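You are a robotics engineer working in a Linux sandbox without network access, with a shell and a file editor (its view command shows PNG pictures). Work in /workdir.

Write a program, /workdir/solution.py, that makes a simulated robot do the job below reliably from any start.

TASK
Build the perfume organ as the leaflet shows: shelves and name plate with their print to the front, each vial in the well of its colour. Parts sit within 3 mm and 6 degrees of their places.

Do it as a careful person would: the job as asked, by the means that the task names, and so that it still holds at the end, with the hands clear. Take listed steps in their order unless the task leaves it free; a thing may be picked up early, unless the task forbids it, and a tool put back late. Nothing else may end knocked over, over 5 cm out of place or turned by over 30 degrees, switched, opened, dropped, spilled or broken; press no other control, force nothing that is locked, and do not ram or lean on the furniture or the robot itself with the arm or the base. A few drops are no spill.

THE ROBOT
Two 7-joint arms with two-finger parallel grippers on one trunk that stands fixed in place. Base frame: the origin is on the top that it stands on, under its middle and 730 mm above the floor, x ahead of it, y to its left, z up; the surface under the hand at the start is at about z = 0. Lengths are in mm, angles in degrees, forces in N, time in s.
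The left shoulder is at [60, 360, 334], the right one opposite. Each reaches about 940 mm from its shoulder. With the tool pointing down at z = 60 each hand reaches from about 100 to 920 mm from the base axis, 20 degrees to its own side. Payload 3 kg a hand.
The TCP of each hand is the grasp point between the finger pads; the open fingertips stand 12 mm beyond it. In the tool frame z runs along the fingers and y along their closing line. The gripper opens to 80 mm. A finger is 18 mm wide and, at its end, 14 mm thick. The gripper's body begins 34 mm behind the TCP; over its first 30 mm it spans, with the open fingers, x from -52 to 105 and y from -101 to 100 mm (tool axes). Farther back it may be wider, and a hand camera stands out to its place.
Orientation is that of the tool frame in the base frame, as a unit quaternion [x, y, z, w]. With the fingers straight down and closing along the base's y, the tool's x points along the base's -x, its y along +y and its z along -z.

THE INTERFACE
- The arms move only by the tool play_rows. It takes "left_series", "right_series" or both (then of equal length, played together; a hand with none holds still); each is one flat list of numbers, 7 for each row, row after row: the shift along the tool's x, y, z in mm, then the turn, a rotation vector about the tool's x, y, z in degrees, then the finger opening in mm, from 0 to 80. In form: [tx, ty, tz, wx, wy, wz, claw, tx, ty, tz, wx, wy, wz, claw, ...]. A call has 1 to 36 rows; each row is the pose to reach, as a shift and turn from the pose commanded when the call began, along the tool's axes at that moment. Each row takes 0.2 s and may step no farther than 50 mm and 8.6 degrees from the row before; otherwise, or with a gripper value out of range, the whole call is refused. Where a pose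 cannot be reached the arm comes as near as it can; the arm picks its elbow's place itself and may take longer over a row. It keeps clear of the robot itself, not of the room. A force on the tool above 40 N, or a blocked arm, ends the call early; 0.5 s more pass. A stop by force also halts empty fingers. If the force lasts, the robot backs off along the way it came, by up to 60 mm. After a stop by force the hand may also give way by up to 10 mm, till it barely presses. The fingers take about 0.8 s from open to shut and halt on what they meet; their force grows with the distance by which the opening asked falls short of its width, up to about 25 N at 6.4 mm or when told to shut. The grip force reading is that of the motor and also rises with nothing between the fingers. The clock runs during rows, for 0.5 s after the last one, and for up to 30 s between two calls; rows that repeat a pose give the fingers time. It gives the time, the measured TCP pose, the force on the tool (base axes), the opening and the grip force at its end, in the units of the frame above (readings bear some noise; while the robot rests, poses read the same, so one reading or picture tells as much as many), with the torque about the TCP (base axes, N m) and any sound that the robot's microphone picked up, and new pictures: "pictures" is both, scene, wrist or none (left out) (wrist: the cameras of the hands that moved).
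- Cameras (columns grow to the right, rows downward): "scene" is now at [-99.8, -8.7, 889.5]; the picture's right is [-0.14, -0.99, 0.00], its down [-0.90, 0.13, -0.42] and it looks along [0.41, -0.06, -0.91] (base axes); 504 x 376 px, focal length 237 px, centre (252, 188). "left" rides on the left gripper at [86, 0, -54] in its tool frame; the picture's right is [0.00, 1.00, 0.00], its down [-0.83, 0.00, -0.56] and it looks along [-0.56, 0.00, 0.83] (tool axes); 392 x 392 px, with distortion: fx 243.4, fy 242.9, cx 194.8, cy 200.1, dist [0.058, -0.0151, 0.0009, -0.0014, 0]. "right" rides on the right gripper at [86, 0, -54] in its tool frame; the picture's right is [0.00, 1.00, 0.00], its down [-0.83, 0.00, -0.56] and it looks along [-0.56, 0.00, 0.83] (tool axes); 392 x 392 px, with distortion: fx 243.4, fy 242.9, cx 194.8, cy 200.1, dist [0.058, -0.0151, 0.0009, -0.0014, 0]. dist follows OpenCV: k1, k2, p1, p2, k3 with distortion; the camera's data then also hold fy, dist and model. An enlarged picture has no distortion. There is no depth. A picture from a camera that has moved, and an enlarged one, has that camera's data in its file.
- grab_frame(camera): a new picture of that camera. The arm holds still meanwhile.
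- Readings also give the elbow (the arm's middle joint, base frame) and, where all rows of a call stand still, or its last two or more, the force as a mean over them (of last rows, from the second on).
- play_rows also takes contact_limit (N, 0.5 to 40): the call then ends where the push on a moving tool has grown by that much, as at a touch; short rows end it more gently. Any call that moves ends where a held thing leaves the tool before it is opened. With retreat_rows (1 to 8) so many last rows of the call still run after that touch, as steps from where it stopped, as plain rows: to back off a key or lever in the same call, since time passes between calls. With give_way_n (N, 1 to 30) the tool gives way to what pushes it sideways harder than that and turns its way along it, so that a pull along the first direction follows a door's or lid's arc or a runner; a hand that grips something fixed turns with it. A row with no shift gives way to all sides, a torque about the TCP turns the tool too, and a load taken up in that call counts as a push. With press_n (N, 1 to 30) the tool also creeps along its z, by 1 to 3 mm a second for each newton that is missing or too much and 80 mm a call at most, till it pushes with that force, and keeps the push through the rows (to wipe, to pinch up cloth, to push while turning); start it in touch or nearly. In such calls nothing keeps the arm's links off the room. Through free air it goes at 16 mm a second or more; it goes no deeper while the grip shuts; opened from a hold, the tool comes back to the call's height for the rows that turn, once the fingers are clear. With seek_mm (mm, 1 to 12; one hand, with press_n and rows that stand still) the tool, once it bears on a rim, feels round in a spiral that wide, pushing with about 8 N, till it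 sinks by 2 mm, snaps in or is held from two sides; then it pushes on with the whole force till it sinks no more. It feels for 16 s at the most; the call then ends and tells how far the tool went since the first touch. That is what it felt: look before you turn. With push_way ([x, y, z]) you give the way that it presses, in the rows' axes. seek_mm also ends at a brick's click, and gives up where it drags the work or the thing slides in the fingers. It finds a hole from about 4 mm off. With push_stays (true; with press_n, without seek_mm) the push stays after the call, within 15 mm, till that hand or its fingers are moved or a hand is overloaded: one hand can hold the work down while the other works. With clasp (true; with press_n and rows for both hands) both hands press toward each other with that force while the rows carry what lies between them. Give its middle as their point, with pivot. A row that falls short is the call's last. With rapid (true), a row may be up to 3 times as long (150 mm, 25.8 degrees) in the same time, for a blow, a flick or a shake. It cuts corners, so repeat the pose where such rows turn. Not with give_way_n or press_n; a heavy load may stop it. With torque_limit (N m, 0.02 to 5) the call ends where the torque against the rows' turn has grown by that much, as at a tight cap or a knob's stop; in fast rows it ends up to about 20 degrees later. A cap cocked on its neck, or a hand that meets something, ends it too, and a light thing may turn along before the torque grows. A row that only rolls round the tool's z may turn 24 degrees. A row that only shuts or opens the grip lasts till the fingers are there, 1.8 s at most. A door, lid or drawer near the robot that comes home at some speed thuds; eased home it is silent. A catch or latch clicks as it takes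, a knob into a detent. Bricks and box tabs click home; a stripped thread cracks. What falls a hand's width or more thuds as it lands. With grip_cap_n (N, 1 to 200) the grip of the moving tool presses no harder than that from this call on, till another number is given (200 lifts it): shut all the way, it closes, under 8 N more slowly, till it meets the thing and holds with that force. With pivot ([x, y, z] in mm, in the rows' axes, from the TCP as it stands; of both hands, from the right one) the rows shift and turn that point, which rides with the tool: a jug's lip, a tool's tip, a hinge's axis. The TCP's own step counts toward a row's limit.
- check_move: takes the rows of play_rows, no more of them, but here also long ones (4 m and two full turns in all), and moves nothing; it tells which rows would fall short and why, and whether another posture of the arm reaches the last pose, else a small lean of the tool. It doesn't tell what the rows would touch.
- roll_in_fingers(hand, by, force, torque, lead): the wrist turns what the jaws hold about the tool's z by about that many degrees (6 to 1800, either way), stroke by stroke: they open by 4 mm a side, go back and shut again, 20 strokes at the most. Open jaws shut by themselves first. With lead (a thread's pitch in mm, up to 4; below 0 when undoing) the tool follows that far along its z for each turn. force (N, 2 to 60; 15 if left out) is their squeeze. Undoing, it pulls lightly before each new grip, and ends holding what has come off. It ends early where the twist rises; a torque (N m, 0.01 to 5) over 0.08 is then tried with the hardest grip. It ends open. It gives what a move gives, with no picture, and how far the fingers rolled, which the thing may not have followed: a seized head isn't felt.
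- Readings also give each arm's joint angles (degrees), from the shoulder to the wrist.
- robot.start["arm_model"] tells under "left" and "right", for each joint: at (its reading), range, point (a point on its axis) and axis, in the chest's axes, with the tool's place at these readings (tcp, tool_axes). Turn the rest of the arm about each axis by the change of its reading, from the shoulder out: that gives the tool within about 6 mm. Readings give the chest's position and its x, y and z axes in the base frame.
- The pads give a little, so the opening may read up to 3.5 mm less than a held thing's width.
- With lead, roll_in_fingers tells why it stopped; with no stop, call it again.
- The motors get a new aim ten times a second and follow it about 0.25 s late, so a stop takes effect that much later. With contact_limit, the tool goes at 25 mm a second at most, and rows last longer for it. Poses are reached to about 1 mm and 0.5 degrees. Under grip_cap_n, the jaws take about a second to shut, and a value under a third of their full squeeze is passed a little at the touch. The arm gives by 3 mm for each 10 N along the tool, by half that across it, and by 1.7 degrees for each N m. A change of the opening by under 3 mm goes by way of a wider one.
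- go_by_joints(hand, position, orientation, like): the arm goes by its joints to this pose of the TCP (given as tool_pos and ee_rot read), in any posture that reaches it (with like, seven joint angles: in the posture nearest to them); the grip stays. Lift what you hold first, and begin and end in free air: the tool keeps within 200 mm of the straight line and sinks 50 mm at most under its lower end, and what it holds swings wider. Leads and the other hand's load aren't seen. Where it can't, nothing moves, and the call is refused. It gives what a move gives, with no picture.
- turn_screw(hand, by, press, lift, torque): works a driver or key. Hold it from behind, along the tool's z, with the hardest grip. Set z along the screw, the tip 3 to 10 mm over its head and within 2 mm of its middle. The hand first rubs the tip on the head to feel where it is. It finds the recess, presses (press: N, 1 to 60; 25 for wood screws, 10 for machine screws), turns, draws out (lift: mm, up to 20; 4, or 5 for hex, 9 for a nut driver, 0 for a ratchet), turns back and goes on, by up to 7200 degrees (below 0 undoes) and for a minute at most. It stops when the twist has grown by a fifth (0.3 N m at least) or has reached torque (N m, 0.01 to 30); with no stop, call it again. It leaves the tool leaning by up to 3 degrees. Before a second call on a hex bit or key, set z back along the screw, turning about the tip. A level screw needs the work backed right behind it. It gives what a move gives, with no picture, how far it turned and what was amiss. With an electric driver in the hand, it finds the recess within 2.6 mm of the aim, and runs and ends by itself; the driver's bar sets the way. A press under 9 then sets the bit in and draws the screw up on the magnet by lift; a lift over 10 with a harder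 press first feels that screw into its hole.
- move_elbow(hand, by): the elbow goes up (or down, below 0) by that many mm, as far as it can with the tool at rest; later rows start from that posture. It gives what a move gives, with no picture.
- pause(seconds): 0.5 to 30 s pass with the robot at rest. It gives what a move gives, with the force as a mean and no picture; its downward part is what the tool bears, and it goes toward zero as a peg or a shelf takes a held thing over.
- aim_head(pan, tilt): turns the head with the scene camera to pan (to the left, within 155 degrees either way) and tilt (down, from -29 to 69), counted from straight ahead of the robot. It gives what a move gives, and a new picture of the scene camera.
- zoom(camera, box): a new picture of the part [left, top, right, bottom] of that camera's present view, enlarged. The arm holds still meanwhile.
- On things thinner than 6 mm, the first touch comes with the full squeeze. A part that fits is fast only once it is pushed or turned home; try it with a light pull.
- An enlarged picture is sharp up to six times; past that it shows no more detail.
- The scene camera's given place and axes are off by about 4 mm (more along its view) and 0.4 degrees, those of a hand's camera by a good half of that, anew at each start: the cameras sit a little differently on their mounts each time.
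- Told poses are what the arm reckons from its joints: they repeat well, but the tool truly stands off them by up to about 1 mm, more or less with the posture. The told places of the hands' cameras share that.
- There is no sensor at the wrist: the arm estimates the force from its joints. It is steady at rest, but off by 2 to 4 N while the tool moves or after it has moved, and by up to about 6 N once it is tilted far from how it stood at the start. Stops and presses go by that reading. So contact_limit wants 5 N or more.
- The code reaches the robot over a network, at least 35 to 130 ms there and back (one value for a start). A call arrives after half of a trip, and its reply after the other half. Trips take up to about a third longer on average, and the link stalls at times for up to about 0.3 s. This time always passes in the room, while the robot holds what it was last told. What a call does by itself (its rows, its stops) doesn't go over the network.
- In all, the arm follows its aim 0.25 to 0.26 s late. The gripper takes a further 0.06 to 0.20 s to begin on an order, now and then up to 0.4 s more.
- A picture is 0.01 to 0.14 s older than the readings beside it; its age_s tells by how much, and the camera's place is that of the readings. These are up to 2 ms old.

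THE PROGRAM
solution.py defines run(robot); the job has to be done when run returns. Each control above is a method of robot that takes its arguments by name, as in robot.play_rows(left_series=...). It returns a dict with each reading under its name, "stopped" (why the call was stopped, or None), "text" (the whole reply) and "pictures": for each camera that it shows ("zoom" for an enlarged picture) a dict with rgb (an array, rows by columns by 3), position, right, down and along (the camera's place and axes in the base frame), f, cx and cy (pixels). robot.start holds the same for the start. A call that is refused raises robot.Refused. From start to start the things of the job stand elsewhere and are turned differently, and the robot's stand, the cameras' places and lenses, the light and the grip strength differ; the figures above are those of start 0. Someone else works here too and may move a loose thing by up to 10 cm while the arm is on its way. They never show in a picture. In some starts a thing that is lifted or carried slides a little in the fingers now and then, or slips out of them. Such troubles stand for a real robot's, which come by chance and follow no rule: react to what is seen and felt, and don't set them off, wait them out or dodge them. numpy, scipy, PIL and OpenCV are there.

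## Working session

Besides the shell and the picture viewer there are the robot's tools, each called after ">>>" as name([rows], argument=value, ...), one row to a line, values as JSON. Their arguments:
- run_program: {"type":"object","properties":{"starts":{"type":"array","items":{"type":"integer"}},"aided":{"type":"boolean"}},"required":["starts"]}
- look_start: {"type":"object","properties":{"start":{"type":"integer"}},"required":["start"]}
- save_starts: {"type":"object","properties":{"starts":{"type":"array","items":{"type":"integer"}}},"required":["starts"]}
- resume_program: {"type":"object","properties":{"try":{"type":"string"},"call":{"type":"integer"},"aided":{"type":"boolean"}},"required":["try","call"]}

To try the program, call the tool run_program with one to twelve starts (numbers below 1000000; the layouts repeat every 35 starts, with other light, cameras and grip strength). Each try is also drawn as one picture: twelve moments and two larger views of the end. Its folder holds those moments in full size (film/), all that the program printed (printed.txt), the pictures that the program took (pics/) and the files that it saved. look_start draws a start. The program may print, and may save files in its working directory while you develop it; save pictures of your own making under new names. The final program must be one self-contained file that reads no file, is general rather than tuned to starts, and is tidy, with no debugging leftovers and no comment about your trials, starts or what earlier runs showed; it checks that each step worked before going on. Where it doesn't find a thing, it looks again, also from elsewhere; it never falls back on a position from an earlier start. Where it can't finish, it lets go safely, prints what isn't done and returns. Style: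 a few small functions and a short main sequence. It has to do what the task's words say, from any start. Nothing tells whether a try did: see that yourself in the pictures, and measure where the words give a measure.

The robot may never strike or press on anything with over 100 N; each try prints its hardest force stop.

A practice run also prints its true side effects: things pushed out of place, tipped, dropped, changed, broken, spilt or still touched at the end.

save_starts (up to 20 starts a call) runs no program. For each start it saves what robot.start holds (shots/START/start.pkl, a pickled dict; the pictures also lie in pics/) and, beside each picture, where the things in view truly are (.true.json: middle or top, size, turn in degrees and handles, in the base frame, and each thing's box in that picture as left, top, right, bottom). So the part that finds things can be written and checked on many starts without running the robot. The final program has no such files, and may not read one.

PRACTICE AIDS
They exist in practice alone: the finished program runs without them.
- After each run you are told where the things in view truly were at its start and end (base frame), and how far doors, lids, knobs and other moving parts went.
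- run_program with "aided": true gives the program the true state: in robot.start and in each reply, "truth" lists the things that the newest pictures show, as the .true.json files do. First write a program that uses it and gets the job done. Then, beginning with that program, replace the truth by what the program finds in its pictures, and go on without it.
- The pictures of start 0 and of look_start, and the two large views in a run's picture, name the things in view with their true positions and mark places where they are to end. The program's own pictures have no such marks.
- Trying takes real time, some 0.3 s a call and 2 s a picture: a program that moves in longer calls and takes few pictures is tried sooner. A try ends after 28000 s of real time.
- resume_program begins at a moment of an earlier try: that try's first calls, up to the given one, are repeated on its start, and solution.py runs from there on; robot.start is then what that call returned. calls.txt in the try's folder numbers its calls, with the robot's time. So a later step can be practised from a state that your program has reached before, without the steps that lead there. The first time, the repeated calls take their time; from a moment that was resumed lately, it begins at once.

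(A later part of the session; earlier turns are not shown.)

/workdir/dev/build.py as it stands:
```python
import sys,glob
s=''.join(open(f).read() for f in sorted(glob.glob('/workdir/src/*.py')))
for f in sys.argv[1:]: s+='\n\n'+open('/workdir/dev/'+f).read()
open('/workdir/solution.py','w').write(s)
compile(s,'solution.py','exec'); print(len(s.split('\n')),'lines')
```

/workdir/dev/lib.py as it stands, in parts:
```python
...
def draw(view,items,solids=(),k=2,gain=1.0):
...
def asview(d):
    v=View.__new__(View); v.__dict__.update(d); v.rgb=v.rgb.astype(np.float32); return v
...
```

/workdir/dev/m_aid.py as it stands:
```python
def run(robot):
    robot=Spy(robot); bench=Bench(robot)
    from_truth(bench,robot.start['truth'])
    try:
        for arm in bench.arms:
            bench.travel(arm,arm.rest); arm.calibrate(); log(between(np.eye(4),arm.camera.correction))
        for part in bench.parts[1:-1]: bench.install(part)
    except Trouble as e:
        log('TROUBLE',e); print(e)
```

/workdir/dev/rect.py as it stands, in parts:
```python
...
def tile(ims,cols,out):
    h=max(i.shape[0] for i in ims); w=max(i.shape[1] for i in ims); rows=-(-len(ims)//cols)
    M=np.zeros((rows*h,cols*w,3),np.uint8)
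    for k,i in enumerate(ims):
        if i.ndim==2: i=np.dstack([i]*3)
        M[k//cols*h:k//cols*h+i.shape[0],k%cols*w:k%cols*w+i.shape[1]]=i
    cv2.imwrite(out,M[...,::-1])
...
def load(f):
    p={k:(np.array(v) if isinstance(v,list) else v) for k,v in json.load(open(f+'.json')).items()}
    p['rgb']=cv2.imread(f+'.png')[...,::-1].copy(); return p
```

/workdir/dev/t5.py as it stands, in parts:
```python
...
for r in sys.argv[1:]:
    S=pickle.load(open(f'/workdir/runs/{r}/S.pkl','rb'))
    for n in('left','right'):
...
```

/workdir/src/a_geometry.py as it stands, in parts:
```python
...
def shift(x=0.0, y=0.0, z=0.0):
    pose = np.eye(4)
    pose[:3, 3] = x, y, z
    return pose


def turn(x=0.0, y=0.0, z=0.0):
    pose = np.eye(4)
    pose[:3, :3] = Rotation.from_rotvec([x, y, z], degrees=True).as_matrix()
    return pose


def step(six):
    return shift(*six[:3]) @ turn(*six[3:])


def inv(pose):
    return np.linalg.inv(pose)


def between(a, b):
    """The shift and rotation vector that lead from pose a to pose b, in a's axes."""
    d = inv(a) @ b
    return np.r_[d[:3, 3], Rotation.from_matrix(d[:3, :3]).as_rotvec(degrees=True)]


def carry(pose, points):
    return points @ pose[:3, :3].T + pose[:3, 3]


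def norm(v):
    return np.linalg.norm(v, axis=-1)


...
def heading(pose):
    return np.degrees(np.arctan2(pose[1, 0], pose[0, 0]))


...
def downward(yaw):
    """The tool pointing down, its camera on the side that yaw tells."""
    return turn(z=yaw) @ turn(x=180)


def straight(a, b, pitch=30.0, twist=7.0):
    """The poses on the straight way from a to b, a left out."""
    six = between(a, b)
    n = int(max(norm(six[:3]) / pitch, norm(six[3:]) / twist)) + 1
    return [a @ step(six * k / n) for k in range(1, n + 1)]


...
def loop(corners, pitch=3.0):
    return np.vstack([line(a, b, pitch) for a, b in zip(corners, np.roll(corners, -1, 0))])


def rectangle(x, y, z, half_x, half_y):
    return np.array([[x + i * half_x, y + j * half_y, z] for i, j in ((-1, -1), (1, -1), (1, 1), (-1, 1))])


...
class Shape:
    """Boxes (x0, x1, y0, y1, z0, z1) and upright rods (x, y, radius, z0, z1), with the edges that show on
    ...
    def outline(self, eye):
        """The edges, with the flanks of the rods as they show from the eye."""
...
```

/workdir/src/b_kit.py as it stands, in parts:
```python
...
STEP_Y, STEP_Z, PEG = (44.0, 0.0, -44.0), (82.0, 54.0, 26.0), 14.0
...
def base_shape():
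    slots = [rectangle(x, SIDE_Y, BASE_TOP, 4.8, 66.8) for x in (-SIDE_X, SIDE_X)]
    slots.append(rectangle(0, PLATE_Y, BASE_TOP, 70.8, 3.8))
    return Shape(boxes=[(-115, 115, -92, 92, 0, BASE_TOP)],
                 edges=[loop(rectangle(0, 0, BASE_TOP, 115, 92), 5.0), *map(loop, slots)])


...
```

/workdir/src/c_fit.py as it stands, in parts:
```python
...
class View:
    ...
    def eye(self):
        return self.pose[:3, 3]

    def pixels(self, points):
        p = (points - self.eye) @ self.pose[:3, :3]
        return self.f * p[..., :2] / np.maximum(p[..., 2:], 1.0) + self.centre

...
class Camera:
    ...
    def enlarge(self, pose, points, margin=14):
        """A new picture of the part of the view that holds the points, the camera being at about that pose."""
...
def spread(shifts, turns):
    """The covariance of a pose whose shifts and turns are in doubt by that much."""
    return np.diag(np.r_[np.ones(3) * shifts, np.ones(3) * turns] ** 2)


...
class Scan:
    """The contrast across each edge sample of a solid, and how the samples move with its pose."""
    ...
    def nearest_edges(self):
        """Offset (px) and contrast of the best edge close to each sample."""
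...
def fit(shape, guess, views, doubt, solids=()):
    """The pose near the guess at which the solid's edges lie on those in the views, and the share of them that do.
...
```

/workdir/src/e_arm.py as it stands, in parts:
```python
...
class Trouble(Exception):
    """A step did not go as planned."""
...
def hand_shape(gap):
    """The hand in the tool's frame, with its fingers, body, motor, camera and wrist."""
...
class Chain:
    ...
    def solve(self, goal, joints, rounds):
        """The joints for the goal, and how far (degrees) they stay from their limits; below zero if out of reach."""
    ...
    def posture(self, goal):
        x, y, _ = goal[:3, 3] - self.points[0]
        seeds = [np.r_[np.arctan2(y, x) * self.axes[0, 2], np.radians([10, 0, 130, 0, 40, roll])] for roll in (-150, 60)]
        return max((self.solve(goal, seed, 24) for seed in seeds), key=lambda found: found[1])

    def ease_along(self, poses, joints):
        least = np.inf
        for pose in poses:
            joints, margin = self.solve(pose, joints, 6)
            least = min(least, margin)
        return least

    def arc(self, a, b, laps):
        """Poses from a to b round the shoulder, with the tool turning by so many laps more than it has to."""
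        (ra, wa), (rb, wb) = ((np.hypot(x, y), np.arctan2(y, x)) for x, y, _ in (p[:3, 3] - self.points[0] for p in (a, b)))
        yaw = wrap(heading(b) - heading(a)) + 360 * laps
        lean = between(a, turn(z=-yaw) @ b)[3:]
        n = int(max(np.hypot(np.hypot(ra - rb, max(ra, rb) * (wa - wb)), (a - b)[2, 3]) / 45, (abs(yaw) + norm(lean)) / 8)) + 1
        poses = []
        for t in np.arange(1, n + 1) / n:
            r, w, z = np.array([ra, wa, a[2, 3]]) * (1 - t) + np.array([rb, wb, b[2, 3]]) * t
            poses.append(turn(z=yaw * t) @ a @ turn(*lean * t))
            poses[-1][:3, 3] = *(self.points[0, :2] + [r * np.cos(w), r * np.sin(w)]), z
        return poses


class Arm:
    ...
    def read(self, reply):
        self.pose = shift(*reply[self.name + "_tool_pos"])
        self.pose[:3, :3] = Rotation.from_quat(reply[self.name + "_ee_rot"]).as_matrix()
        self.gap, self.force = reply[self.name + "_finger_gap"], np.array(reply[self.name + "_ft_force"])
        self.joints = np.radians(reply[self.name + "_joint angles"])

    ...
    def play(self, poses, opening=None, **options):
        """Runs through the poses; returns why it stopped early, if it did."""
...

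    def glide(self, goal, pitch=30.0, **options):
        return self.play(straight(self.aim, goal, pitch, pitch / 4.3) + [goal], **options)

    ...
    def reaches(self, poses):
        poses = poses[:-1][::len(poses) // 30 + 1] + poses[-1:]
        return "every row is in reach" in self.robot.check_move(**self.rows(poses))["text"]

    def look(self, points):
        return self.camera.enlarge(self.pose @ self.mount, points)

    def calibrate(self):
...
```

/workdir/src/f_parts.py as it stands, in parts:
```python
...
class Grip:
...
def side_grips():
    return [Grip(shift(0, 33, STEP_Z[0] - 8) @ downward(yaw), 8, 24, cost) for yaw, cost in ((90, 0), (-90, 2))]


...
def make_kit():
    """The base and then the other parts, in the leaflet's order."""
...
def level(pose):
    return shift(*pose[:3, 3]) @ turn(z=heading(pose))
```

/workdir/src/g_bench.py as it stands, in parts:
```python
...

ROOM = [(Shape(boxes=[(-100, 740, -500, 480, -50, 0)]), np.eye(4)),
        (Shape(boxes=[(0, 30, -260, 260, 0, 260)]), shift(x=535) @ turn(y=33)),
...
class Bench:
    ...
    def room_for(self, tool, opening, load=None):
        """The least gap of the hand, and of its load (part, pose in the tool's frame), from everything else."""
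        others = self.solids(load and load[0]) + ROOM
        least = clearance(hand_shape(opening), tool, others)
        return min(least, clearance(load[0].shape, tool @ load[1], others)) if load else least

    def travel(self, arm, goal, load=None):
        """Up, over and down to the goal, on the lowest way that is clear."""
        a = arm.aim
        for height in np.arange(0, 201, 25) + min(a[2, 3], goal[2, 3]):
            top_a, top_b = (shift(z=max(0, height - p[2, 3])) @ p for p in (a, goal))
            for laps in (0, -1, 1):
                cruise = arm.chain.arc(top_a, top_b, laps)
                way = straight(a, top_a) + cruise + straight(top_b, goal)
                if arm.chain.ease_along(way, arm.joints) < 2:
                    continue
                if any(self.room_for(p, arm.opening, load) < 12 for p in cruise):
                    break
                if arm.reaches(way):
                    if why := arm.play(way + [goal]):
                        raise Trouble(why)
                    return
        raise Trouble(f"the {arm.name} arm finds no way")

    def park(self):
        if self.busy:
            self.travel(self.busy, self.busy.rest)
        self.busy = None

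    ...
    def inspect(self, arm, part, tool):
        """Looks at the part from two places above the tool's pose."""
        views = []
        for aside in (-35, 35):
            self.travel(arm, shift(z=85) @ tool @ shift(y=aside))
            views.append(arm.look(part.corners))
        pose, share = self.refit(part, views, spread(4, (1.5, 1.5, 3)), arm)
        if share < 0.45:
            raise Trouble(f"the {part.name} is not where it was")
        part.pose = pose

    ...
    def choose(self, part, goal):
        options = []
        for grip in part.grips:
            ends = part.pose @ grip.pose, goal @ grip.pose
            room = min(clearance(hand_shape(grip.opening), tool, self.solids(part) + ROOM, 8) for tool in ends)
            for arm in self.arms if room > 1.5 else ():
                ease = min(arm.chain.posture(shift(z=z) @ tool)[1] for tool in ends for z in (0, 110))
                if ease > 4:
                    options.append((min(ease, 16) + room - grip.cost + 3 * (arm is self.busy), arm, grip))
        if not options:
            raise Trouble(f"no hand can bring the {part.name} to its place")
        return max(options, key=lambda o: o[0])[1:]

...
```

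>>> run_program(starts=[0], aided=true)

```text
start 0: the program ran to its end; ended at 18 s after 12 calls; force stops 1, the hardest at 40 N; side effects: none; picture: runs/012_start0/film.png
truly, at the start (base frame, mm): organ base middle [382.0, -19.0, 8.0], turned -92.0 degrees; stepped side middle [353.0, -359.0, 52.0], turned -95.0 degrees; stepped side middle [349.0, -404.0, 52.0], turned -95.0 degrees; green organ shelf middle [184.0, 194.0, 8.0], turned -91.0 degrees; black essence vial middle [433.0, -262.0, 43.0], turned -95.0 degrees; red essence vial middle [294.0, -195.0, 43.0], turned -95.0 degrees; blue essence vial middle [357.0, -311.0, 43.0], turned -95.0 degrees; pink organ shelf middle [377.0, 257.0, 20.0], turned -82.0 degrees; pink essence vial middle [438.0, -207.0, 43.0], turned -95.0 degrees; purple essence vial middle [285.0, -305.0, 43.0], turned -95.0 degrees; white essence vial middle [361.0, -256.0, 43.0], turned -95.0 degrees; cream organ shelf middle [275.0, 278.0, 20.0], turned -90.0 degrees; yellow essence vial middle [366.0, -201.0, 43.0], turned -95.0 degrees; orange essence vial middle [428.0, -317.0, 43.0], turned -95.0 degrees; green essence vial middle [290.0, -250.0, 43.0], turned -95.0 degrees; name plate middle [485.0, 280.0, 21.0], turned -90.0 degrees
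truly, at the end (base frame, mm): organ base middle [382.0, -19.0, 8.0], turned -92.0 degrees; stepped side middle [353.0, -359.0, 52.0], turned -95.0 degrees; stepped side middle [349.0, -404.0, 52.0], turned -95.0 degrees; green organ shelf middle [184.0, 194.0, 8.0], turned -91.0 degrees; black essence vial middle [433.0, -262.0, 43.0], turned -95.0 degrees; red essence vial middle [294.0, -195.0, 43.0], turned -95.0 degrees; blue essence vial middle [357.0, -311.0, 43.0], turned -95.0 degrees; pink organ shelf middle [377.0, 257.0, 20.0], turned -82.0 degrees; pink essence vial middle [438.0, -207.0, 43.0], turned -95.0 degrees; purple essence vial middle [285.0, -305.0, 43.0], turned -95.0 degrees; white essence vial middle [361.0, -256.0, 43.0], turned -95.0 degrees; cream organ shelf middle [275.0, 278.0, 20.0], turned -90.0 degrees; yellow essence vial middle [366.0, -201.0, 43.0], turned -95.0 degrees; orange essence vial middle [428.0, -317.0, 43.0], turned -95.0 degrees; green essence vial middle [290.0, -250.0, 43.0], turned -95.0 degrees; name plate middle [485.0, 280.0, 21.0], turned -90.0 degrees
stopped in row 22 (left hand): the force on the tool passed its limit at 40 N (the readings are from after the stop); the commanded pose is now the measured one
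```

```bash
cd /workdir && cat runs/012_start0/log.txt; ls runs/012_start0/film
```

```text
   6 #1     l 24  [219.9, 799.0, 419.7] gap 79.9 F [-0.4, 1.8, 0.2] 
   7 #2     l 2  [219.7, 799.7, 419.9] gap 70.0 F [0.6, 1.7, 0.4] 
   7 #4 [-0.01  0.73  0.71  0.    0.01  0.02]
  11 #5     r 17  [219.7, -800.1, 419.8] gap 79.9 F [1.4, 1.1, 0.7] 
  12 #6     r 2  [219.7, -800.2, 419.8] gap 70.0 F [1.9, 0.8, 0.7] 
  12 #8 [-0.72  1.4  -3.73 -0.01  0.01  0.02]
  12 #8 install left side
  12 #8 choose left side
  12 #8   -> left [ 0. 33. 74. -0. -0. 90.]
  18 #9     l 27  [659.4, 439.5, 323.2] gap 70.0 F [-0.8, 0.9, -1.1] stops so far: 1, the hardest at 40 N | stopped in row 22 (left hand): the force on the tool passed its limit at 40 N (the readings are from after the stop); the commanded pose is now the measured one
  18 #9 TROUBLE stopped in row 22 (left hand): the force on the tool passed its limit at 40 N (the readings are from after the stop); the commanded pose is now the measured one
00_0s.png
01_0s.png
02_5s.png
03_5s.png
04_5s.png
05_11s.png
06_11s.png
07_18s.png
08_18s.png
09_18s.png
10_18s.png
11_18s.png
```

View /workdir/runs/012_start0/film.png

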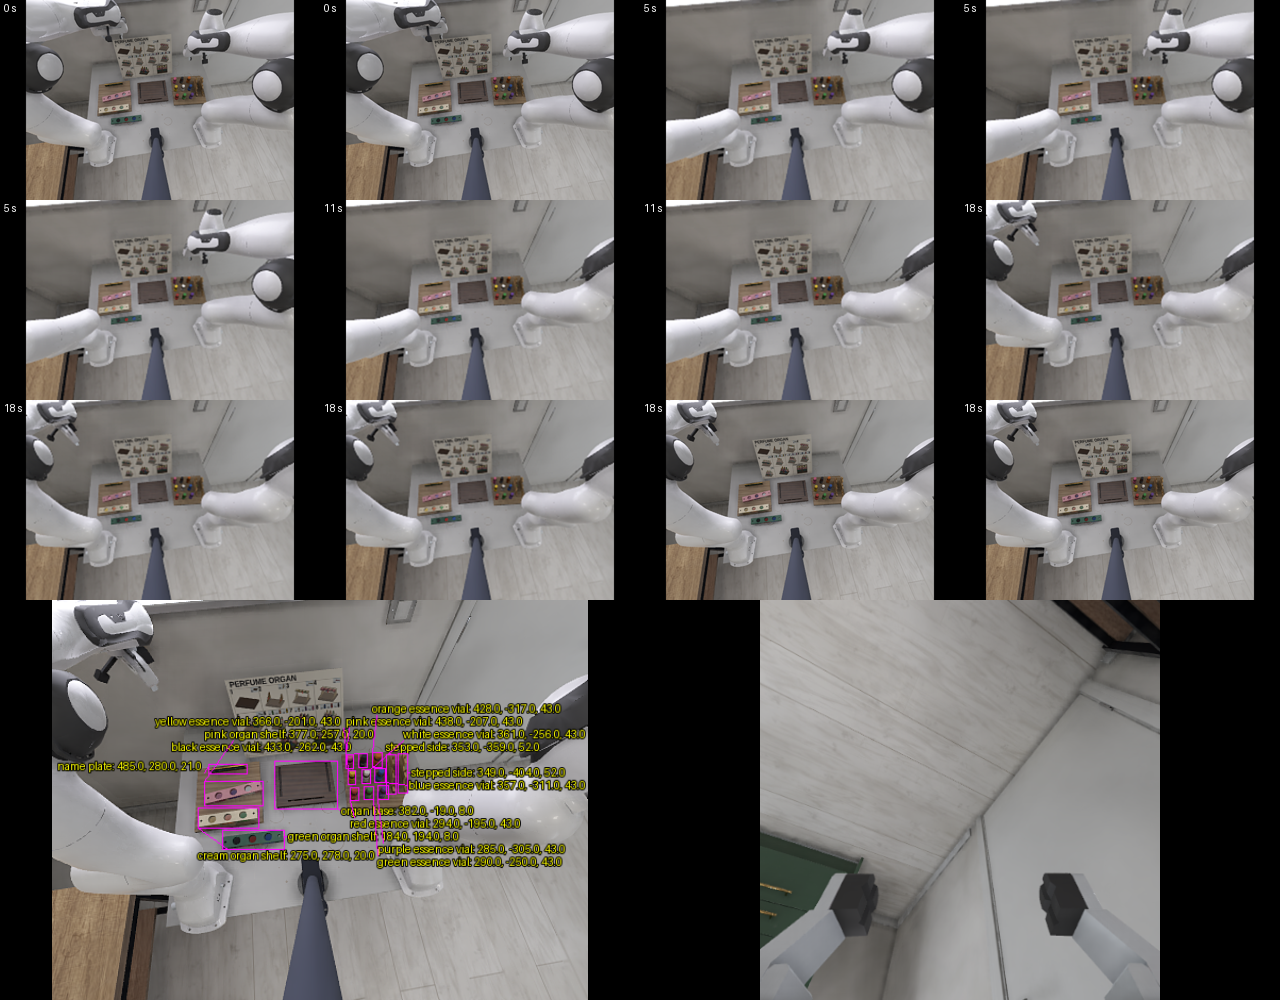

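```bash
cd /workdir && python3 - <<'E'
s=open('src/e_arm.py').read()
s=s.replace('''            r, w, z = np.array([ra, wa, a[2, 3]]) * (1 - t) + np.array([rb, wb, b[2, 3]]) * t
            poses.append(turn(z=yaw * t) @ a @ turn(*lean * t))
            poses[-1][:3, 3] = *(self.points[0, :2] + [r * np.cos(w), r * np.sin(w)]), z
''','''            r, w, ahead, _, z = np.r_[ra, wa, a[:3, 3]] * (1 - t) + np.r_[rb, wb, b[:3, 3]] * t
            x, y = self.points[0, :2] + [r * np.cos(w), r * np.sin(w)]
            poses.append(turn(z=yaw * t) @ a @ turn(*lean * t))
            poses[-1][:3, 3] = min(x, max(ahead, 450)), y, z
''')
open('src/e_arm.py','w').write(s)
s=open('src/g_bench.py').read()
s=s.replace("(Shape(boxes=[(-100, 740, -500, 480, -50, 0)]), np.eye(4)),","(Shape(boxes=[(-100, 740, -500, 480, -50, 0)]), np.eye(4)), (Shape(boxes=[(735, 800, -900, 900, 0, 900)]), np.eye(4)),")
open('src/g_bench.py','w').write(s)
E
python3 dev/build.py log.py m_aid.py
```

```text
773 lines
```

>>> run_program(starts=[0], aided=true)

```text
start 0: the program ran to its end; ended at 24 s after 14 calls; force stops 0; side effects: none; picture: runs/013_start0/film.png
truly, at the start (base frame, mm): organ base middle [382.0, -19.0, 8.0], turned -92.0 degrees; stepped side middle [353.0, -359.0, 52.0], turned -95.0 degrees; stepped side middle [349.0, -404.0, 52.0], turned -95.0 degrees; green organ shelf middle [184.0, 194.0, 8.0], turned -91.0 degrees; black essence vial middle [433.0, -262.0, 43.0], turned -95.0 degrees; red essence vial middle [294.0, -195.0, 43.0], turned -95.0 degrees; blue essence vial middle [357.0, -311.0, 43.0], turned -95.0 degrees; pink organ shelf middle [377.0, 257.0, 20.0], turned -82.0 degrees; pink essence vial middle [438.0, -207.0,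 43.0], turned -95.0 degrees; purple essence vial middle [285.0, -305.0, 43.0], turned -95.0 degrees; white essence vial middle [361.0, -256.0, 43.0], turned -95.0 degrees; cream organ shelf middle [275.0, 278.0, 20.0], turned -90.0 degrees; yellow essence vial middle [366.0, -201.0, 43.0], turned -95.0 degrees; orange essence vial middle [428.0, -317.0, 43.0], turned -95.0 degrees; green essence vial middle [290.0, -250.0, 43.0], turned -95.0 degrees; name plate middle [485.0, 280.0, 21.0], turned -90.0 degrees
truly, at the end (base frame, mm): organ base middle [382.0, -19.0, 8.0], turned -92.0 degrees; stepped side middle [353.0, -359.0, 52.0], turned -95.0 degrees; stepped side middle [349.0, -404.0, 52.0], turned -95.0 degrees; green organ shelf middle [184.0, 194.0, 8.0], turned -91.0 degrees; black essence vial middle [433.0, -262.0, 43.0], turned -95.0 degrees; red essence vial middle [294.0, -195.0, 43.0], turned -95.0 degrees; blue essence vial middle [357.0, -311.0, 43.0], turned -95.0 degrees; pink organ shelf middle [377.0, 257.0, 20.0], turned -82.0 degrees; pink essence vial middle [438.0, -207.0, 43.0], turned -95.0 degrees; purple essence vial middle [285.0, -305.0, 43.0], turned -95.0 degrees; white essence vial middle [361.0, -256.0, 43.0], turned -95.0 degrees; cream organ shelf middle [275.0, 278.0, 20.0], turned -90.0 degrees; yellow essence vial middle [366.0, -201.0, 43.0], turned -95.0 degrees; orange essence vial middle [428.0, -317.0, 43.0], turned -95.0 degrees; green essence vial middle [290.0, -250.0, 43.0], turned -95.0 degrees; essence board middle [358.0, -301.0, 7.0], turned -95.0 degrees
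the left arm finds no way
```

```bash
cd /workdir && cat runs/013_start0/log.txt | cut -c1-330
```

```text
   6 #1     l 24  [219.9, 799.4, 419.4] gap 79.9 F [-0.5, 1.7, 0.4] 
   7 #2     l 2  [219.8, 799.3, 419.4] gap 70.0 F [-0.4, 1.8, 0.0] 
   7 #4 [-0.02  0.4   0.66  0.    0.    0.  ]
  12 #5     r 17  [220.0, -799.8, 420.1] gap 79.9 F [1.5, 1.0, 0.3] 
  14 #6     r 2  [219.1, -799.5, 419.9] gap 70.0 F [1.5, 0.8, -0.2] 
  14 #8 [-0.74  0.91 -3.74 -0.01  0.01  0.03]
  14 #8 install left side
  14 #8 choose left side
  14 #8   -> left [ 0. 33. 74. -0. -0. 90.]
  20 #9     l 27  [450.1, 187.3, 256.5] gap 70.0 F [-0.8, 1.3, 0.3] 
  24 #10     l 17  [389.2, -327.4, 162.6] gap 70.0 F [-0.7, 0.7, -0.1] 
  24 #11 TROUBLE the left arm finds no way
```

```bash
cd /workdir && python3 - <<'E'
s=open('src/e_arm.py').read()
s=s.replace('''        return self.camera.enlarge(self.pose @ self.mount, points)
''','''        view = self.camera.enlarge(self.pose @ self.mount, points)
        self.pose = view.pose @ inv(self.mount @ self.camera.correction)
        return view
''')
open('src/e_arm.py','w').write(s)
s=open('src/f_parts.py').read()
s=s.replace('''    return [Grip(shift(0, 33, STEP_Z[0] - 8) @ downward(yaw), 8, 24, cost) for yaw, cost in ((90, 0), (-90, 2))]''',
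'''    return [Grip(shift(0, 33, STEP_Z[0] - 7) @ downward(yaw) @ turn(y=lean), 8, 24, cost + abs(lean) / 8)
            for yaw, cost in ((90, 0), (-90, 2)) for lean in (0, -20, 20)]''')
open('src/f_parts.py','w').write(s)
s=open('src/g_bench.py').read()
s=s.replace('''        for aside in (-35, 35):
            self.travel(arm, shift(z=85) @ tool @ shift(y=aside))
            views.append(arm.look(part.corners))
''','''        for x, y in ((0, -35), (0, 35), (0, 0), (-35, 0), (35, 0)):
            if len(views) < 2 and (way := self.way_to(arm, tool @ shift(x, y, -85))):
                arm.follow(way)
                views.append(arm.look(part.corners))
''')
a=s.index('    def travel'); b=s.index('    def park')
s=s[:a]+'''    def way_to(self, arm, goal, load=None):
        """The lowest clear way up, over and down to the goal, if there is one."""
        start = arm.aim
        for height in np.arange(0, 251, 25) + min(start[2, 3], goal[2, 3]):
            a, b = (shift(z=max(0, height - p[2, 3])) @ p for p in (start, goal))
            for laps in (0, -1, 1):
                cruise = arm.chain.arc(a, b, laps)
                way = straight(start, a) + cruise + straight(b, goal) + [goal]
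                if arm.chain.ease_along(way, arm.joints) < 2:
                    continue
                if any(self.room_for(p, arm.opening, load) < 12 for p in cruise):
                    break
                if arm.reaches(way):
                    return way
        return None

    def travel(self, arm, goal, load=None):
        way = self.way_to(arm, goal, load)
        if not way:
            raise Trouble(f"the {arm.name} arm finds no way")
        arm.follow(way)

'''+s[b:]
s=s.replace("ease = min(arm.chain.posture(shift(z=z) @ tool)[1] for tool in ends for z in (0, 110))","ease = min(arm.chain.posture(tool @ shift(z=z))[1] for tool in ends for z in (0, -85))")
open('src/g_bench.py','w').write(s)
s=open('src/e_arm.py').read()
s=s.replace('''    def glide(self''','''    def follow(self, poses, **options):
        if why := self.play(poses, **options):
            raise Trouble(why)

    def glide(self''')
s=s.replace('''    n = int(max(norm(six[:3]) / pitch, norm(six[3:]) / twist)) + 1''','XX')
open('src/e_arm.py','w').write(s)
s=open('src/a_geometry.py').read()
s=s.replace("n = int(max(norm(six[:3]) / pitch, norm(six[3:]) / twist)) + 1","n = int(max(norm(six[:3]) / pitch, norm(six[3:]) / twist) + 0.999)")
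open('src/a_geometry.py','w').write(s)
E
python3 dev/build.py log.py m_aid.py
```

```text
785 lines
```

>>> run_program(starts=[0], aided=true)

```text
start 0: the program ran to its end; ended at 119 s after 87 calls; force stops 0; side effects: none; picture: runs/014_start0/film.png
truly, at the start (base frame, mm): organ base middle [382.0, -19.0, 8.0], turned -92.0 degrees; stepped side middle [353.0, -359.0, 52.0], turned -95.0 degrees; stepped side middle [349.0, -404.0, 52.0], turned -95.0 degrees; green organ shelf middle [184.0, 194.0, 8.0], turned -91.0 degrees; black essence vial middle [433.0, -262.0, 43.0], turned -95.0 degrees; red essence vial middle [294.0, -195.0, 43.0], turned -95.0 degrees; blue essence vial middle [357.0, -311.0, 43.0], turned -95.0 degrees; pink organ shelf middle [377.0, 257.0, 20.0], turned -82.0 degrees; pink essence vial middle [438.0, -207.0, 43.0], turned -95.0 degrees; purple essence vial middle [285.0, -305.0, 43.0], turned -95.0 degrees; white essence vial middle [361.0, -256.0, 43.0], turned -95.0 degrees; cream organ shelf middle [275.0, 278.0, 20.0], turned -90.0 degrees; yellow essence vial middle [366.0, -201.0, 43.0], turned -95.0 degrees; orange essence vial middle [428.0, -317.0, 43.0], turned -95.0 degrees; green essence vial middle [290.0, -250.0, 43.0], turned -95.0 degrees; name plate middle [485.0, 280.0, 21.0], turned -90.0 degrees
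truly, at the end (base frame, mm): organ base middle [383.0, -18.0, 8.0], turned -92.0 degrees; stepped side middle [402.0, 76.0, 54.0], turned -92.0 degrees; stepped side middle [406.0, -114.0, 59.0], turned -92.0 degrees; green organ shelf middle [184.0, 194.0, 8.0], turned -91.0 degrees; black essence vial middle [433.0, -262.0, 43.0], turned -95.0 degrees; red essence vial middle [294.0, -195.0, 43.0], turned -95.0 degrees; blue essence vial middle [357.0, -311.0, 43.0], turned -95.0 degrees; pink organ shelf middle [377.0, 257.0, 20.0], turned -82.0 degrees; pink essence vial middle [438.0, -207.0, 43.0], turned -95.0 degrees; purple essence vial middle [285.0, -305.0, 43.0], turned -95.0 degrees; white essence vial middle [361.0, -256.0, 43.0], turned -95.0 degrees; cream organ shelf middle [275.0, 278.0, 20.0], turned -90.0 degrees; yellow essence vial middle [366.0, -201.0, 43.0], turned -95.0 degrees; orange essence vial middle [428.0, -317.0, 43.0], turned -95.0 degrees; green essence vial middle [290.0, -250.0, 43.0], turned -95.0 degrees; name plate middle [485.0, 280.0, 21.0], turned -90.0 degrees
off its aim
```

```bash
cd /workdir && cat runs/014_start0/log.txt | cut -c1-330 | head -120
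```

```text
   5 #1     l 22  [219.6, 799.4, 420.0] gap 79.9 F [-0.3, 2.3, 1.1] 
   6 #2     l 2  [219.8, 799.3, 419.9] gap 70.0 F [-0.7, 2.4, 0.5] 
   6 #4 [-0.24  0.37  0.51  0.    0.    0.01]
  10 #5     r 15  [219.6, -800.2, 420.2] gap 79.9 F [2.2, 1.1, 0.1] 
  11 #6     r 2  [219.6, -799.5, 420.0] gap 70.0 F [2.0, 0.6, 0.6] 
  11 #8 [-1.    0.23 -4.27 -0.01  0.01  0.03]
  11 #8 install left side
  11 #8 choose left side
  11 #8   -> left [ 0. 33. 75. -0. -0. 90.]
  18 #9     l 26  [449.6, 186.9, 257.6] gap 70.0 F [-1.6, 1.2, 0.6] 
  22 #10     l 16  [388.9, -327.4, 163.8] gap 70.0 F [1.0, 0.6, -0.2] 
  24 #12     l 2  [386.1, -361.9, 163.6] gap 70.0 F [-0.6, 1.7, -0.4] 
  24 #13   fit 1 left side 0.85 d [ 0.94 -0.17  0.02 -0.13 -0.37  0.43] at [ 352.7 -359.9    4.   -94.6    0.4]
  24 #13 pick left left side
  26 #14     l 2  [386.6, -361.9, 124.3] gap 24.1 F [-0.5, 2.5, -1.1] 
  27 #15     l 5  [386.0, -362.5, 92.4] gap 24.1 F [-1.7, 1.0, 0.1] 
  29 #16     l 7 {'contact_limit': 7} [386.3, -362.6, 78.8] gap 24.1 F [-1.4, -0.6, -0.1] 
  31 #17     l 2  [386.3, -362.5, 78.9] gap 7.6 F [-1.2, 0.5, 0.7] 
  33 #18     l 7  [385.9, -362.5, 108.3] gap 7.7 F [-0.1, 0.5, -1.6] 
  33 #18 put left left side
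  37 #19     l 18  [434.5, 73.9, 151.0] gap 7.7 F [-0.5, 1.3, 0.0] 
  37 #20   fit 2 base 1.00 d [ 0.22  1.07  0.44  0.06 -0.    0.43] at [383.1 -19.3   0.4 -91.6   0.1]
  37 #21   fit 3 left side 1.00 d [ 0.12 -0.45  0.87 -0.3   0.26  0.01] at [401.2  75.2  77.  -92.    0.4]
  39 #22     l 5  [435.7, 73.9, 100.4] gap 7.7 F [-0.2, 1.3, -0.9] 
  40 #23     l 5  [435.3, 74.0, 93.7] gap 7.7 F [-0.9, 0.4, -0.7] 
  42 #24     l 11 {'contact_limit': 6} [435.5, 74.1, 89.6] gap 7.7 F [-0.7, 2.2, 1.3] stopped in row 5 (left hand): the force on the tool changed by as much as was asked; the commanded pose now lies on the row's line, as far along as the tool got
  45 #25     l 2 {'press_n': 10, 'seek_mm': 4} [435.9, 74.3, 80.7] gap 7.7 F [0.3, -0.5, 0.9] the left tool went since the first touch: [0.5, 0.4, -8.7] | stopped in row 2 (left hand): it sank and bears again, or is held from two sides; the commanded pose is now the measured one
  46 #26     l 2  [435.9, 74.3, 80.6] gap 23.8 F [0.2, 0.4, -0.8] 
  48 #27     l 6  [435.9, 74.8, 110.5] gap 23.8 F [-0.2, 1.6, -1.2] 
  49 #28     l 3  [436.3, 109.5, 165.9] gap 23.8 F [0.2, -0.2, -0.3] 
  50 #30     l 3  [434.1, 39.4, 166.1] gap 23.8 F [-0.1, 1.2, 0.3] 
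  50 #31   fit 4 left side 0.83 d [ 0.41 -0.26 -0.35 -0.04 -0.18  0.08] at [401.9  75.1   6.1 -91.6   0.1]
  50 #31 install right side
  50 #31 choose right side
  50 #31   -> left [  0.    33.    75.    15.69 -15.69  89.  ]
  56 #32     l 12  [356.5, -369.3, 159.5] gap 23.8 F [-0.2, 2.2, 1.7] 
  56 #33   check: left hand would fall short: row 1, 2 (row 1: the arm would meet the other arm; short by 35.0 mm and 0.0 degrees; no clear posture reaches the last pose from here; it does with the tool turned by [-11.
  56 #33   check: left hand would fall short: row 2, 3, 4 (row 2: the arm would meet the other arm; short by 35.0 mm and 0.0 degrees; no clear posture reaches the last pose from here; it does with the tool turned by [-
  56 #33   check: left hand would fall short: row 3, 4, 5, 6 (row 3: the arm would meet the other arm; short by 28.0 mm and 0.0 degrees; no clear posture reaches the last pose from here; it does with the tool turned by
  56 #33   check: left hand would fall short: row 4, 5, 6, 7, 8 (row 4: the arm would meet the other arm; short by 18.0 mm and 0.0 degrees; no clear posture reaches the last pose from here; it does with the tool turned
  56 #33   check: left hand would fall short: row 6, 7, 8, 9, 10 (row 6: the arm would meet the other arm; short by 17.0 mm and 0.0 degrees; no clear posture reaches the last pose from here; it does with the tool turne
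  56 #33   check: left hand would fall short: row 8, 9, 10, 11, 12 (row 8: the arm would meet the other arm; short by 17.0 mm and 0.0 degrees; no clear posture reaches the last pose from here; it does with the tool tur
  56 #33   check: left hand would fall short: row 1, 2, 3 (row 1: the arm would meet the other arm; short by 25.0 mm and 0.0 degrees; no clear posture reaches the last pose from here; it does with the tool turned by [-
  56 #33   check: left hand would fall short: row 2, 3, 4, 5 (row 2: the arm would meet the other arm; short by 24.0 mm and 0.0 degrees; no clear posture reaches the last pose from here; it does with the tool turned by
  56 #33   check: left hand would fall short: row 3, 4, 5, 6, 7 (row 3: the arm would meet the other arm; short by 22.0 mm and 0.0 degrees; no clear posture reaches the last pose from here; it does with the tool turned
  56 #33   check: left hand would fall short: row 4, 5, 6, 7, 8, 9 (row 4: the arm would meet the other arm; short by 16.0 mm and 0.0 degrees; no clear posture reaches the last pose from here; it does with the tool tur
  56 #33   check: left hand would fall short: row 4, 5, 6, 7, 8, 9, 10 (row 4: the arm would meet the other arm; short by 9.0 mm and 0.0 degrees; no clear posture reaches the last pose from here; it does with the tool 
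  56 #33   check: left hand would fall short: row 6, 7, 8, 9, 10, 11, 12 (row 6: the arm would meet the other arm; short by 15.0 mm and 0.0 degrees; no clear posture reaches the last pose from here; it does with the to
  56 #33   check: left hand would fall short: row 8, 9, 10, 11, 12, 13 (row 8: the arm would meet the other arm; short by 20.0 mm and 0.0 degrees; no clear posture reaches the last pose from here; it does with the tool
  56 #33   check: left hand would fall short: row 10, 11, 12, 13, 14, 15 (row 10: the arm would meet the other arm; short by 23.0 mm and 0.0 degrees; no clear posture reaches the last pose from here; it does with the t
  56 #33   check: left hand would fall short: row 12, 13, 14, 15, 16, 17 (row 12: the arm would meet the other arm; short by 26.0 mm and 0.0 degrees; no clear posture reaches the last pose from here; it does with the t
  62 #34     l 3  [386.0, -406.8, 171.4] gap 23.8 F [-0.8, 1.9, -1.4] 
  62 #35   fit 5 right side 0.86 d [ 1.3   0.47  0.89  0.2  -0.36  0.27] at [ 349.4 -405.3    4.9  -94.7    0.4]
  62 #35 pick left right side
  63 #36     l 3  [367.3, -405.3, 123.0] gap 23.8 F [-0.8, 1.9, 0.5] 
  65 #37     l 5  [377.5, -406.7, 93.4] gap 23.8 F [-0.5, 2.8, 0.9] 
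  67 #38     l 7 {'contact_limit': 7} [382.0, -407.1, 81.1] gap 23.8 F [-2.5, 2.3, 1.1] 
  68 #39     l 2  [383.1, -407.3, 81.3] gap 7.6 F [-0.8, 0.8, 2.6] 
  70 #40     l 7  [382.9, -407.3, 110.6] gap 7.6 F [-2.4, 1.3, -3.0] 
  70 #40 put left right side
  74 #41     l 14  [430.4, -114.6, 153.4] gap 7.6 F [-0.7, 1.1, 0.6] 
  74 #42   fit 6 base 0.94 d [ 0.53  0.87  1.26 -0.04 -0.05  0.02] at [383.9 -19.8   1.7 -91.5   0.1]
  74 #43   fit 7 right side 0.97 d [ 0.21 -0.76 -0.92 -0.3  -0.3   0.15] at [ 396.6 -114.3   76.2  -91.4    0.1]
  76 #44     l 5  [431.5, -115.6, 105.0] gap 7.6 F [-0.9, 1.7, -0.2] 
  77 #45     l 5  [431.9, -115.5, 98.1] gap 7.6 F [-0.4, 1.1, 0.5] 
  79 #46     l 11 {'contact_limit': 6} [432.3, -115.6, 93.2] gap 7.6 F [-1.1, 1.6, -0.9] stopped in row 5 (left hand): the force on the tool changed by as much as was asked; the commanded pose now lies on the row's line, as far along as the tool got
  96 #47     l 2 {'press_n': 10, 'seek_mm': 4} [438.7, -112.4, 90.2] gap 7.7 F [-7.3, -1.5, 6.5] the left tool went since the first touch: [6.4, 4.1, -2.9]
  98 #48     l 2  [438.9, -112.6, 90.2] gap 23.8 F [-2.7, 2.7, -0.1] 
 100 #49     l 6  [431.6, -109.0, 115.1] gap 23.8 F [-1.6, 1.4, 0.0] 
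 101 #50     l 3  [409.2, -76.0, 167.8] gap 23.8 F [-2.1, 0.8, 0.2] 
 102 #52     l 3  [407.3, -145.7, 168.8] gap 23.8 F [-1.7, 3.0, -0.2] 
 102 #53   fit 8 right side 0.85 d [ 2.04  6.51 -1.55  4.83  0.57  0.49] at [ 410.6 -114.3   11.6  -91.4    4.7]
 102 #53 install cream shelf
 102 #53 choose cream shelf
 102 #53   -> right [-28.   0.  19.  -0.   0. -90.]
 108 #54     l 21  [447.7, 574.6, 328.2] gap 23.8 F [-0.5, 0.0, -0.5] 
 111 #55     l 13  [216.9, 798.1, 419.3] gap 23.8 F [1.2, 0.5, -0.3] 
 119 #56     r 36  [344.9, 228.9, 130.1] gap 70.0 F [1.9, 0.8, 0.8] 
 119 #56 TROUBLE off its aim
```

```bash
cd /workdir && cat > dev/sheet.py <<'E'
import sys,cv2,numpy as np
r=sys.argv[1]; ims=[cv2.imread(f'/workdir/runs/{r}/fit{int(k):03d}.jpg') for k in sys.argv[2:]]
P=[]
for im in ims:
    w=588 if im.shape[0]==588 else 756
    P+=[im[:,i:i+w] for i in range(0,im.shape[1],w)]
P=[cv2.resize(p,None,fx=500/max(p.shape),fy=500/max(p.shape),interpolation=cv2.INTER_AREA) for p in P]
c=3 if len(P)>4 else 2
M=np.zeros((-(-len(P)//c)*500,c*500,3),np.uint8)
for k,p in enumerate(P): M[k//c*500:k//c*500+p.shape[0],k%c*500:k%c*500+p.shape[1]]=p
cv2.imwrite('/workdir/dev/m.png',M)
E
python3 dev/sheet.py 014_start0 1 2 3 6 7 8
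```

```text
(no output)
```

View /workdir/dev/m.png

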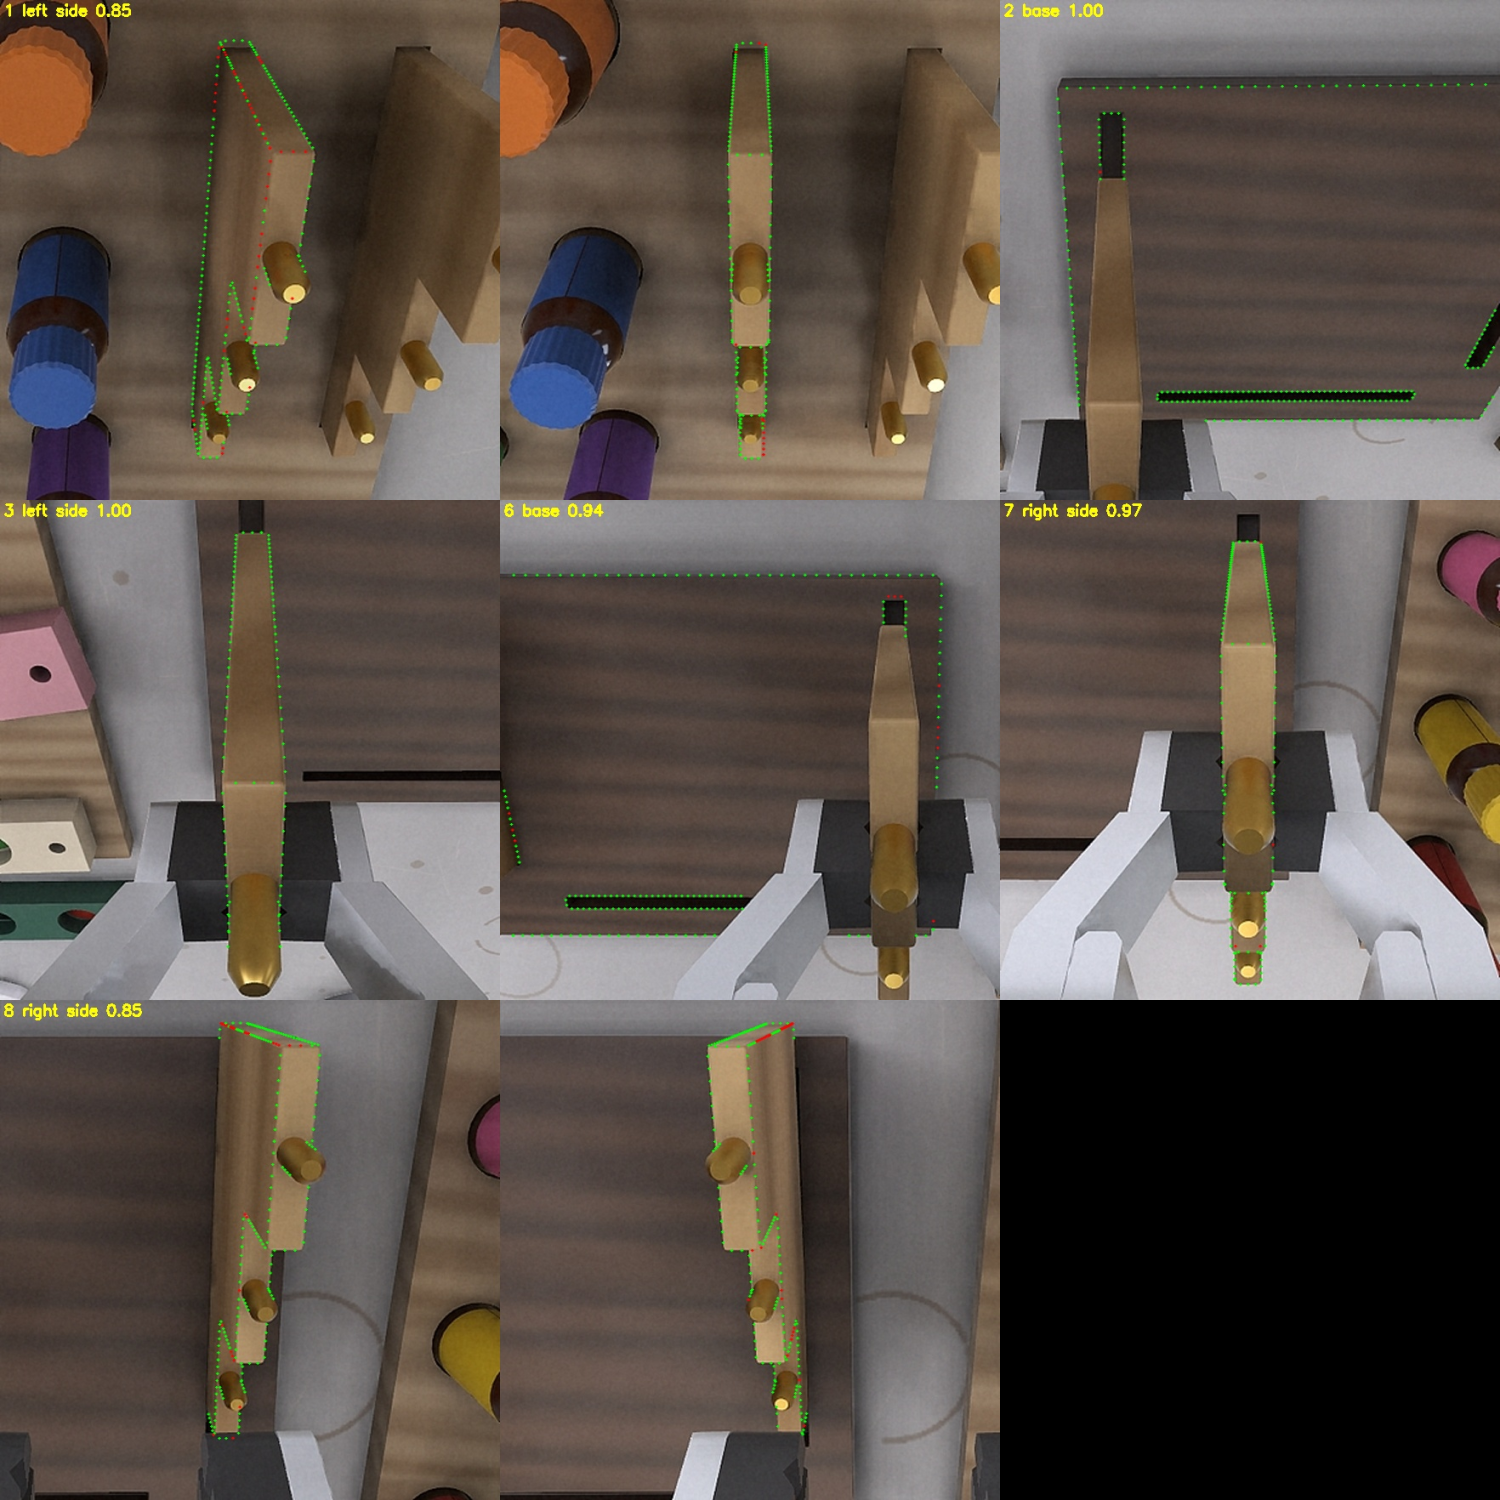

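```bash
cd /workdir && cat >> dev/lib.py <<'E'
KIT={p.name:p for p in make_kit()}
def replay(run,k):
    d=pickle.load(open(f'/workdir/runs/{run}/fit{k:03d}.pkl','rb'))
    d['views']=[asview(v) for v in d['views']]; d['shape']=KIT[d['name']].shape
    d['solids']=[(KIT[n].shape,p) for n,p in d['others']]+([(hand_shape(d['hand'][0]),d['hand'][1])] if d['hand'] else [])
    return d
def brief(p): return np.r_[p[:3,3],heading(p),between(level(p),p)[3:5]].round(2)
E
cat > dev/t6.py <<'E'
from lib import *
ims=[]
for k in (2,6):
    d=replay('014_start0',k)
    for doubt in (d['doubt'],spread((4,4,2),(.5,.5,1.3))):
        p,s=fit(d['shape'],d['guess'],d['views'],doubt,d['solids']); print(k,brief(p),s)
        sc=Scan(d['shape'],p,d['views'][0],d['solids'],0); o,c=sc.nearest_edges(); print('  rms px',np.std(o[abs(o)<2]),sc.scale)
    ims.append(draw(d['views'][0],[(d['shape'],p)],d['solids'],k=2,gain=1.5))
tile(ims,2,'m.png')
E
cd dev; python3 t6.py
```

```text
2 [383.06 -19.25   0.44 -91.57   0.06  -0.  ] 0.9958677685950413
  rms px 0.26619406874630286 1.4972536643292507
2 [383.28 -19.25   0.96 -91.64   0.38   0.07] 0.9916666666666667
  rms px 0.25481854542337 1.5001026220092624
6 [383.91 -19.81   1.7  -91.55   0.02  -0.05] 0.9371428571428572
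  rms px 0.6047901699363366 1.4789471822315512
6 [383.84 -19.82   1.48 -91.53  -0.19  -0.22] 0.9545454545454546
  rms px 0.5407293200830762 1.4778182789526455
```

```bash
cd /workdir && cat > dev/refine.py <<'E'
from lib import *
from scipy.optimize import least_squares
def refine(make,p0,cases,names,prior=.5,win=3):
    """cases: (pose, views, solids)"""
    p=np.array(p0,float); cases=[list(c) for c in cases]
    for it in range(3):
        shape=make(p); A=[];b=[];n=len(p); N=n+6*len(cases)
        for j,(pose,views,solids) in enumerate(cases):
            for v in views:
                sc=Scan(shape,pose,v,solids,0)
                if not len(sc.at): continue
                o,c=sc.nearest_edges(); eye=carry(inv(pose),v.eye); out=shape.outline(eye)[:,:3]
                idx=[np.argmin(norm(out-l)) for l in sc.local]
                J=np.zeros((len(o),N)); J[:,n+6*j:n+6*j+6]=sc.slopes
                for i in range(n):
                    q=p.copy(); q[i]+=1e-3; l=make(q).outline(eye)
                    if len(l)!=len(out): q[i]-=2e-3; l=make(q).outline(eye)
                    J[:,i]=((v.pixels(carry(pose,l[idx,:3]))-sc.at)*sc.across).sum(1)/(q[i]-p[i])
                k=(abs(o)<win)&(c>.3); A.append(J[k]); b.append(o[k])
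        A=np.vstack(A); b=np.concatenate(b); x=np.zeros(N); reg=np.r_[[prior]*n,[.01]*(N-n)]
        for _ in range(10):
            w=1/(1+((b-A@x)/.8)**2)**2; H=A.T*w@A+np.diag(reg); x=np.linalg.solve(H,A.T*w@b)
        p+=x[:n]; about=shift(*shape.middle)
        for j,c in enumerate(cases): c[0]=c[0]@about@step(x[n+6*j:n+6*j+6])@inv(about)
        print('rms',np.std(b).round(2),np.std(b-A@x).round(2),dict(zip(names.split(),p.round(2).tolist())))
    print('sd',np.sqrt(np.diag(np.linalg.inv(H)))[:n]*.5)
    return p,cases
E
cat > dev/t7.py <<'E'
from refine import *
def make(p):
    sx,sy,hw,hl,py,pl,pw,ox,oy=p
    slots=[rectangle(x,sy,16,hw,hl) for x in(-sx,sx)]+[rectangle(0,py,16,pl,pw)]
    return Shape(boxes=[(-115,115,-92,92,0,16)],edges=[loop(rectangle(0,0,16,115+ox*0,92+oy),5.),*map(loop,slots)])
cases=[]
for r in('011_start3','011_start4'):
    S=pickle.load(open(f'/workdir/runs/{r}/S.pkl','rb'))
    for n in('left','right'):
        for v in S[n]['views']:
            v=asview(v); cases.append((fit(base_shape(),S['base'],[v],spread(3,1.))[0],[v],[]))
for k in(2,6):
    d=replay('014_start0',k); cases.append((d['result'][0],d['views'],d['solids']))
p,c=refine(make,[95,16,4.8,66.8,-72,70.8,3.8,0,0],cases,'sx sy hw hl py pl pw ox oy')
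pose,views,solids=c[-1]; print(brief(pose))
tile([draw(views[0],[(make(p),pose)],solids,k=3,gain=1.5)],1,'m.png')
E
cd dev; python3 t7.py
```

```text
rms 0.44 0.36 {'sx': 95.02, 'sy': 15.96, 'hw': 4.5, 'hl': 66.43, 'py': -72.06, 'pl': 70.46, 'pw': 3.45, 'ox': 0.0, 'oy': -0.14}
rms 0.34 0.34 {'sx': 95.01, 'sy': 15.94, 'hw': 4.49, 'hl': 66.4, 'py': -72.06, 'pl': 70.45, 'pw': 3.45, 'ox': 0.0, 'oy': -0.16}
rms 0.33 0.33 {'sx': 95.01, 'sy': 15.94, 'hw': 4.49, 'hl': 66.4, 'py': -72.06, 'pl': 70.44, 'pw': 3.44, 'ox': 0.0, 'oy': -0.17}
sd [0.01 0.04 0.01 0.04 0.02 0.05 0.01 0.71 0.02]
[383.64 -19.74   0.67 -91.53  -1.01  -0.4 ]
```

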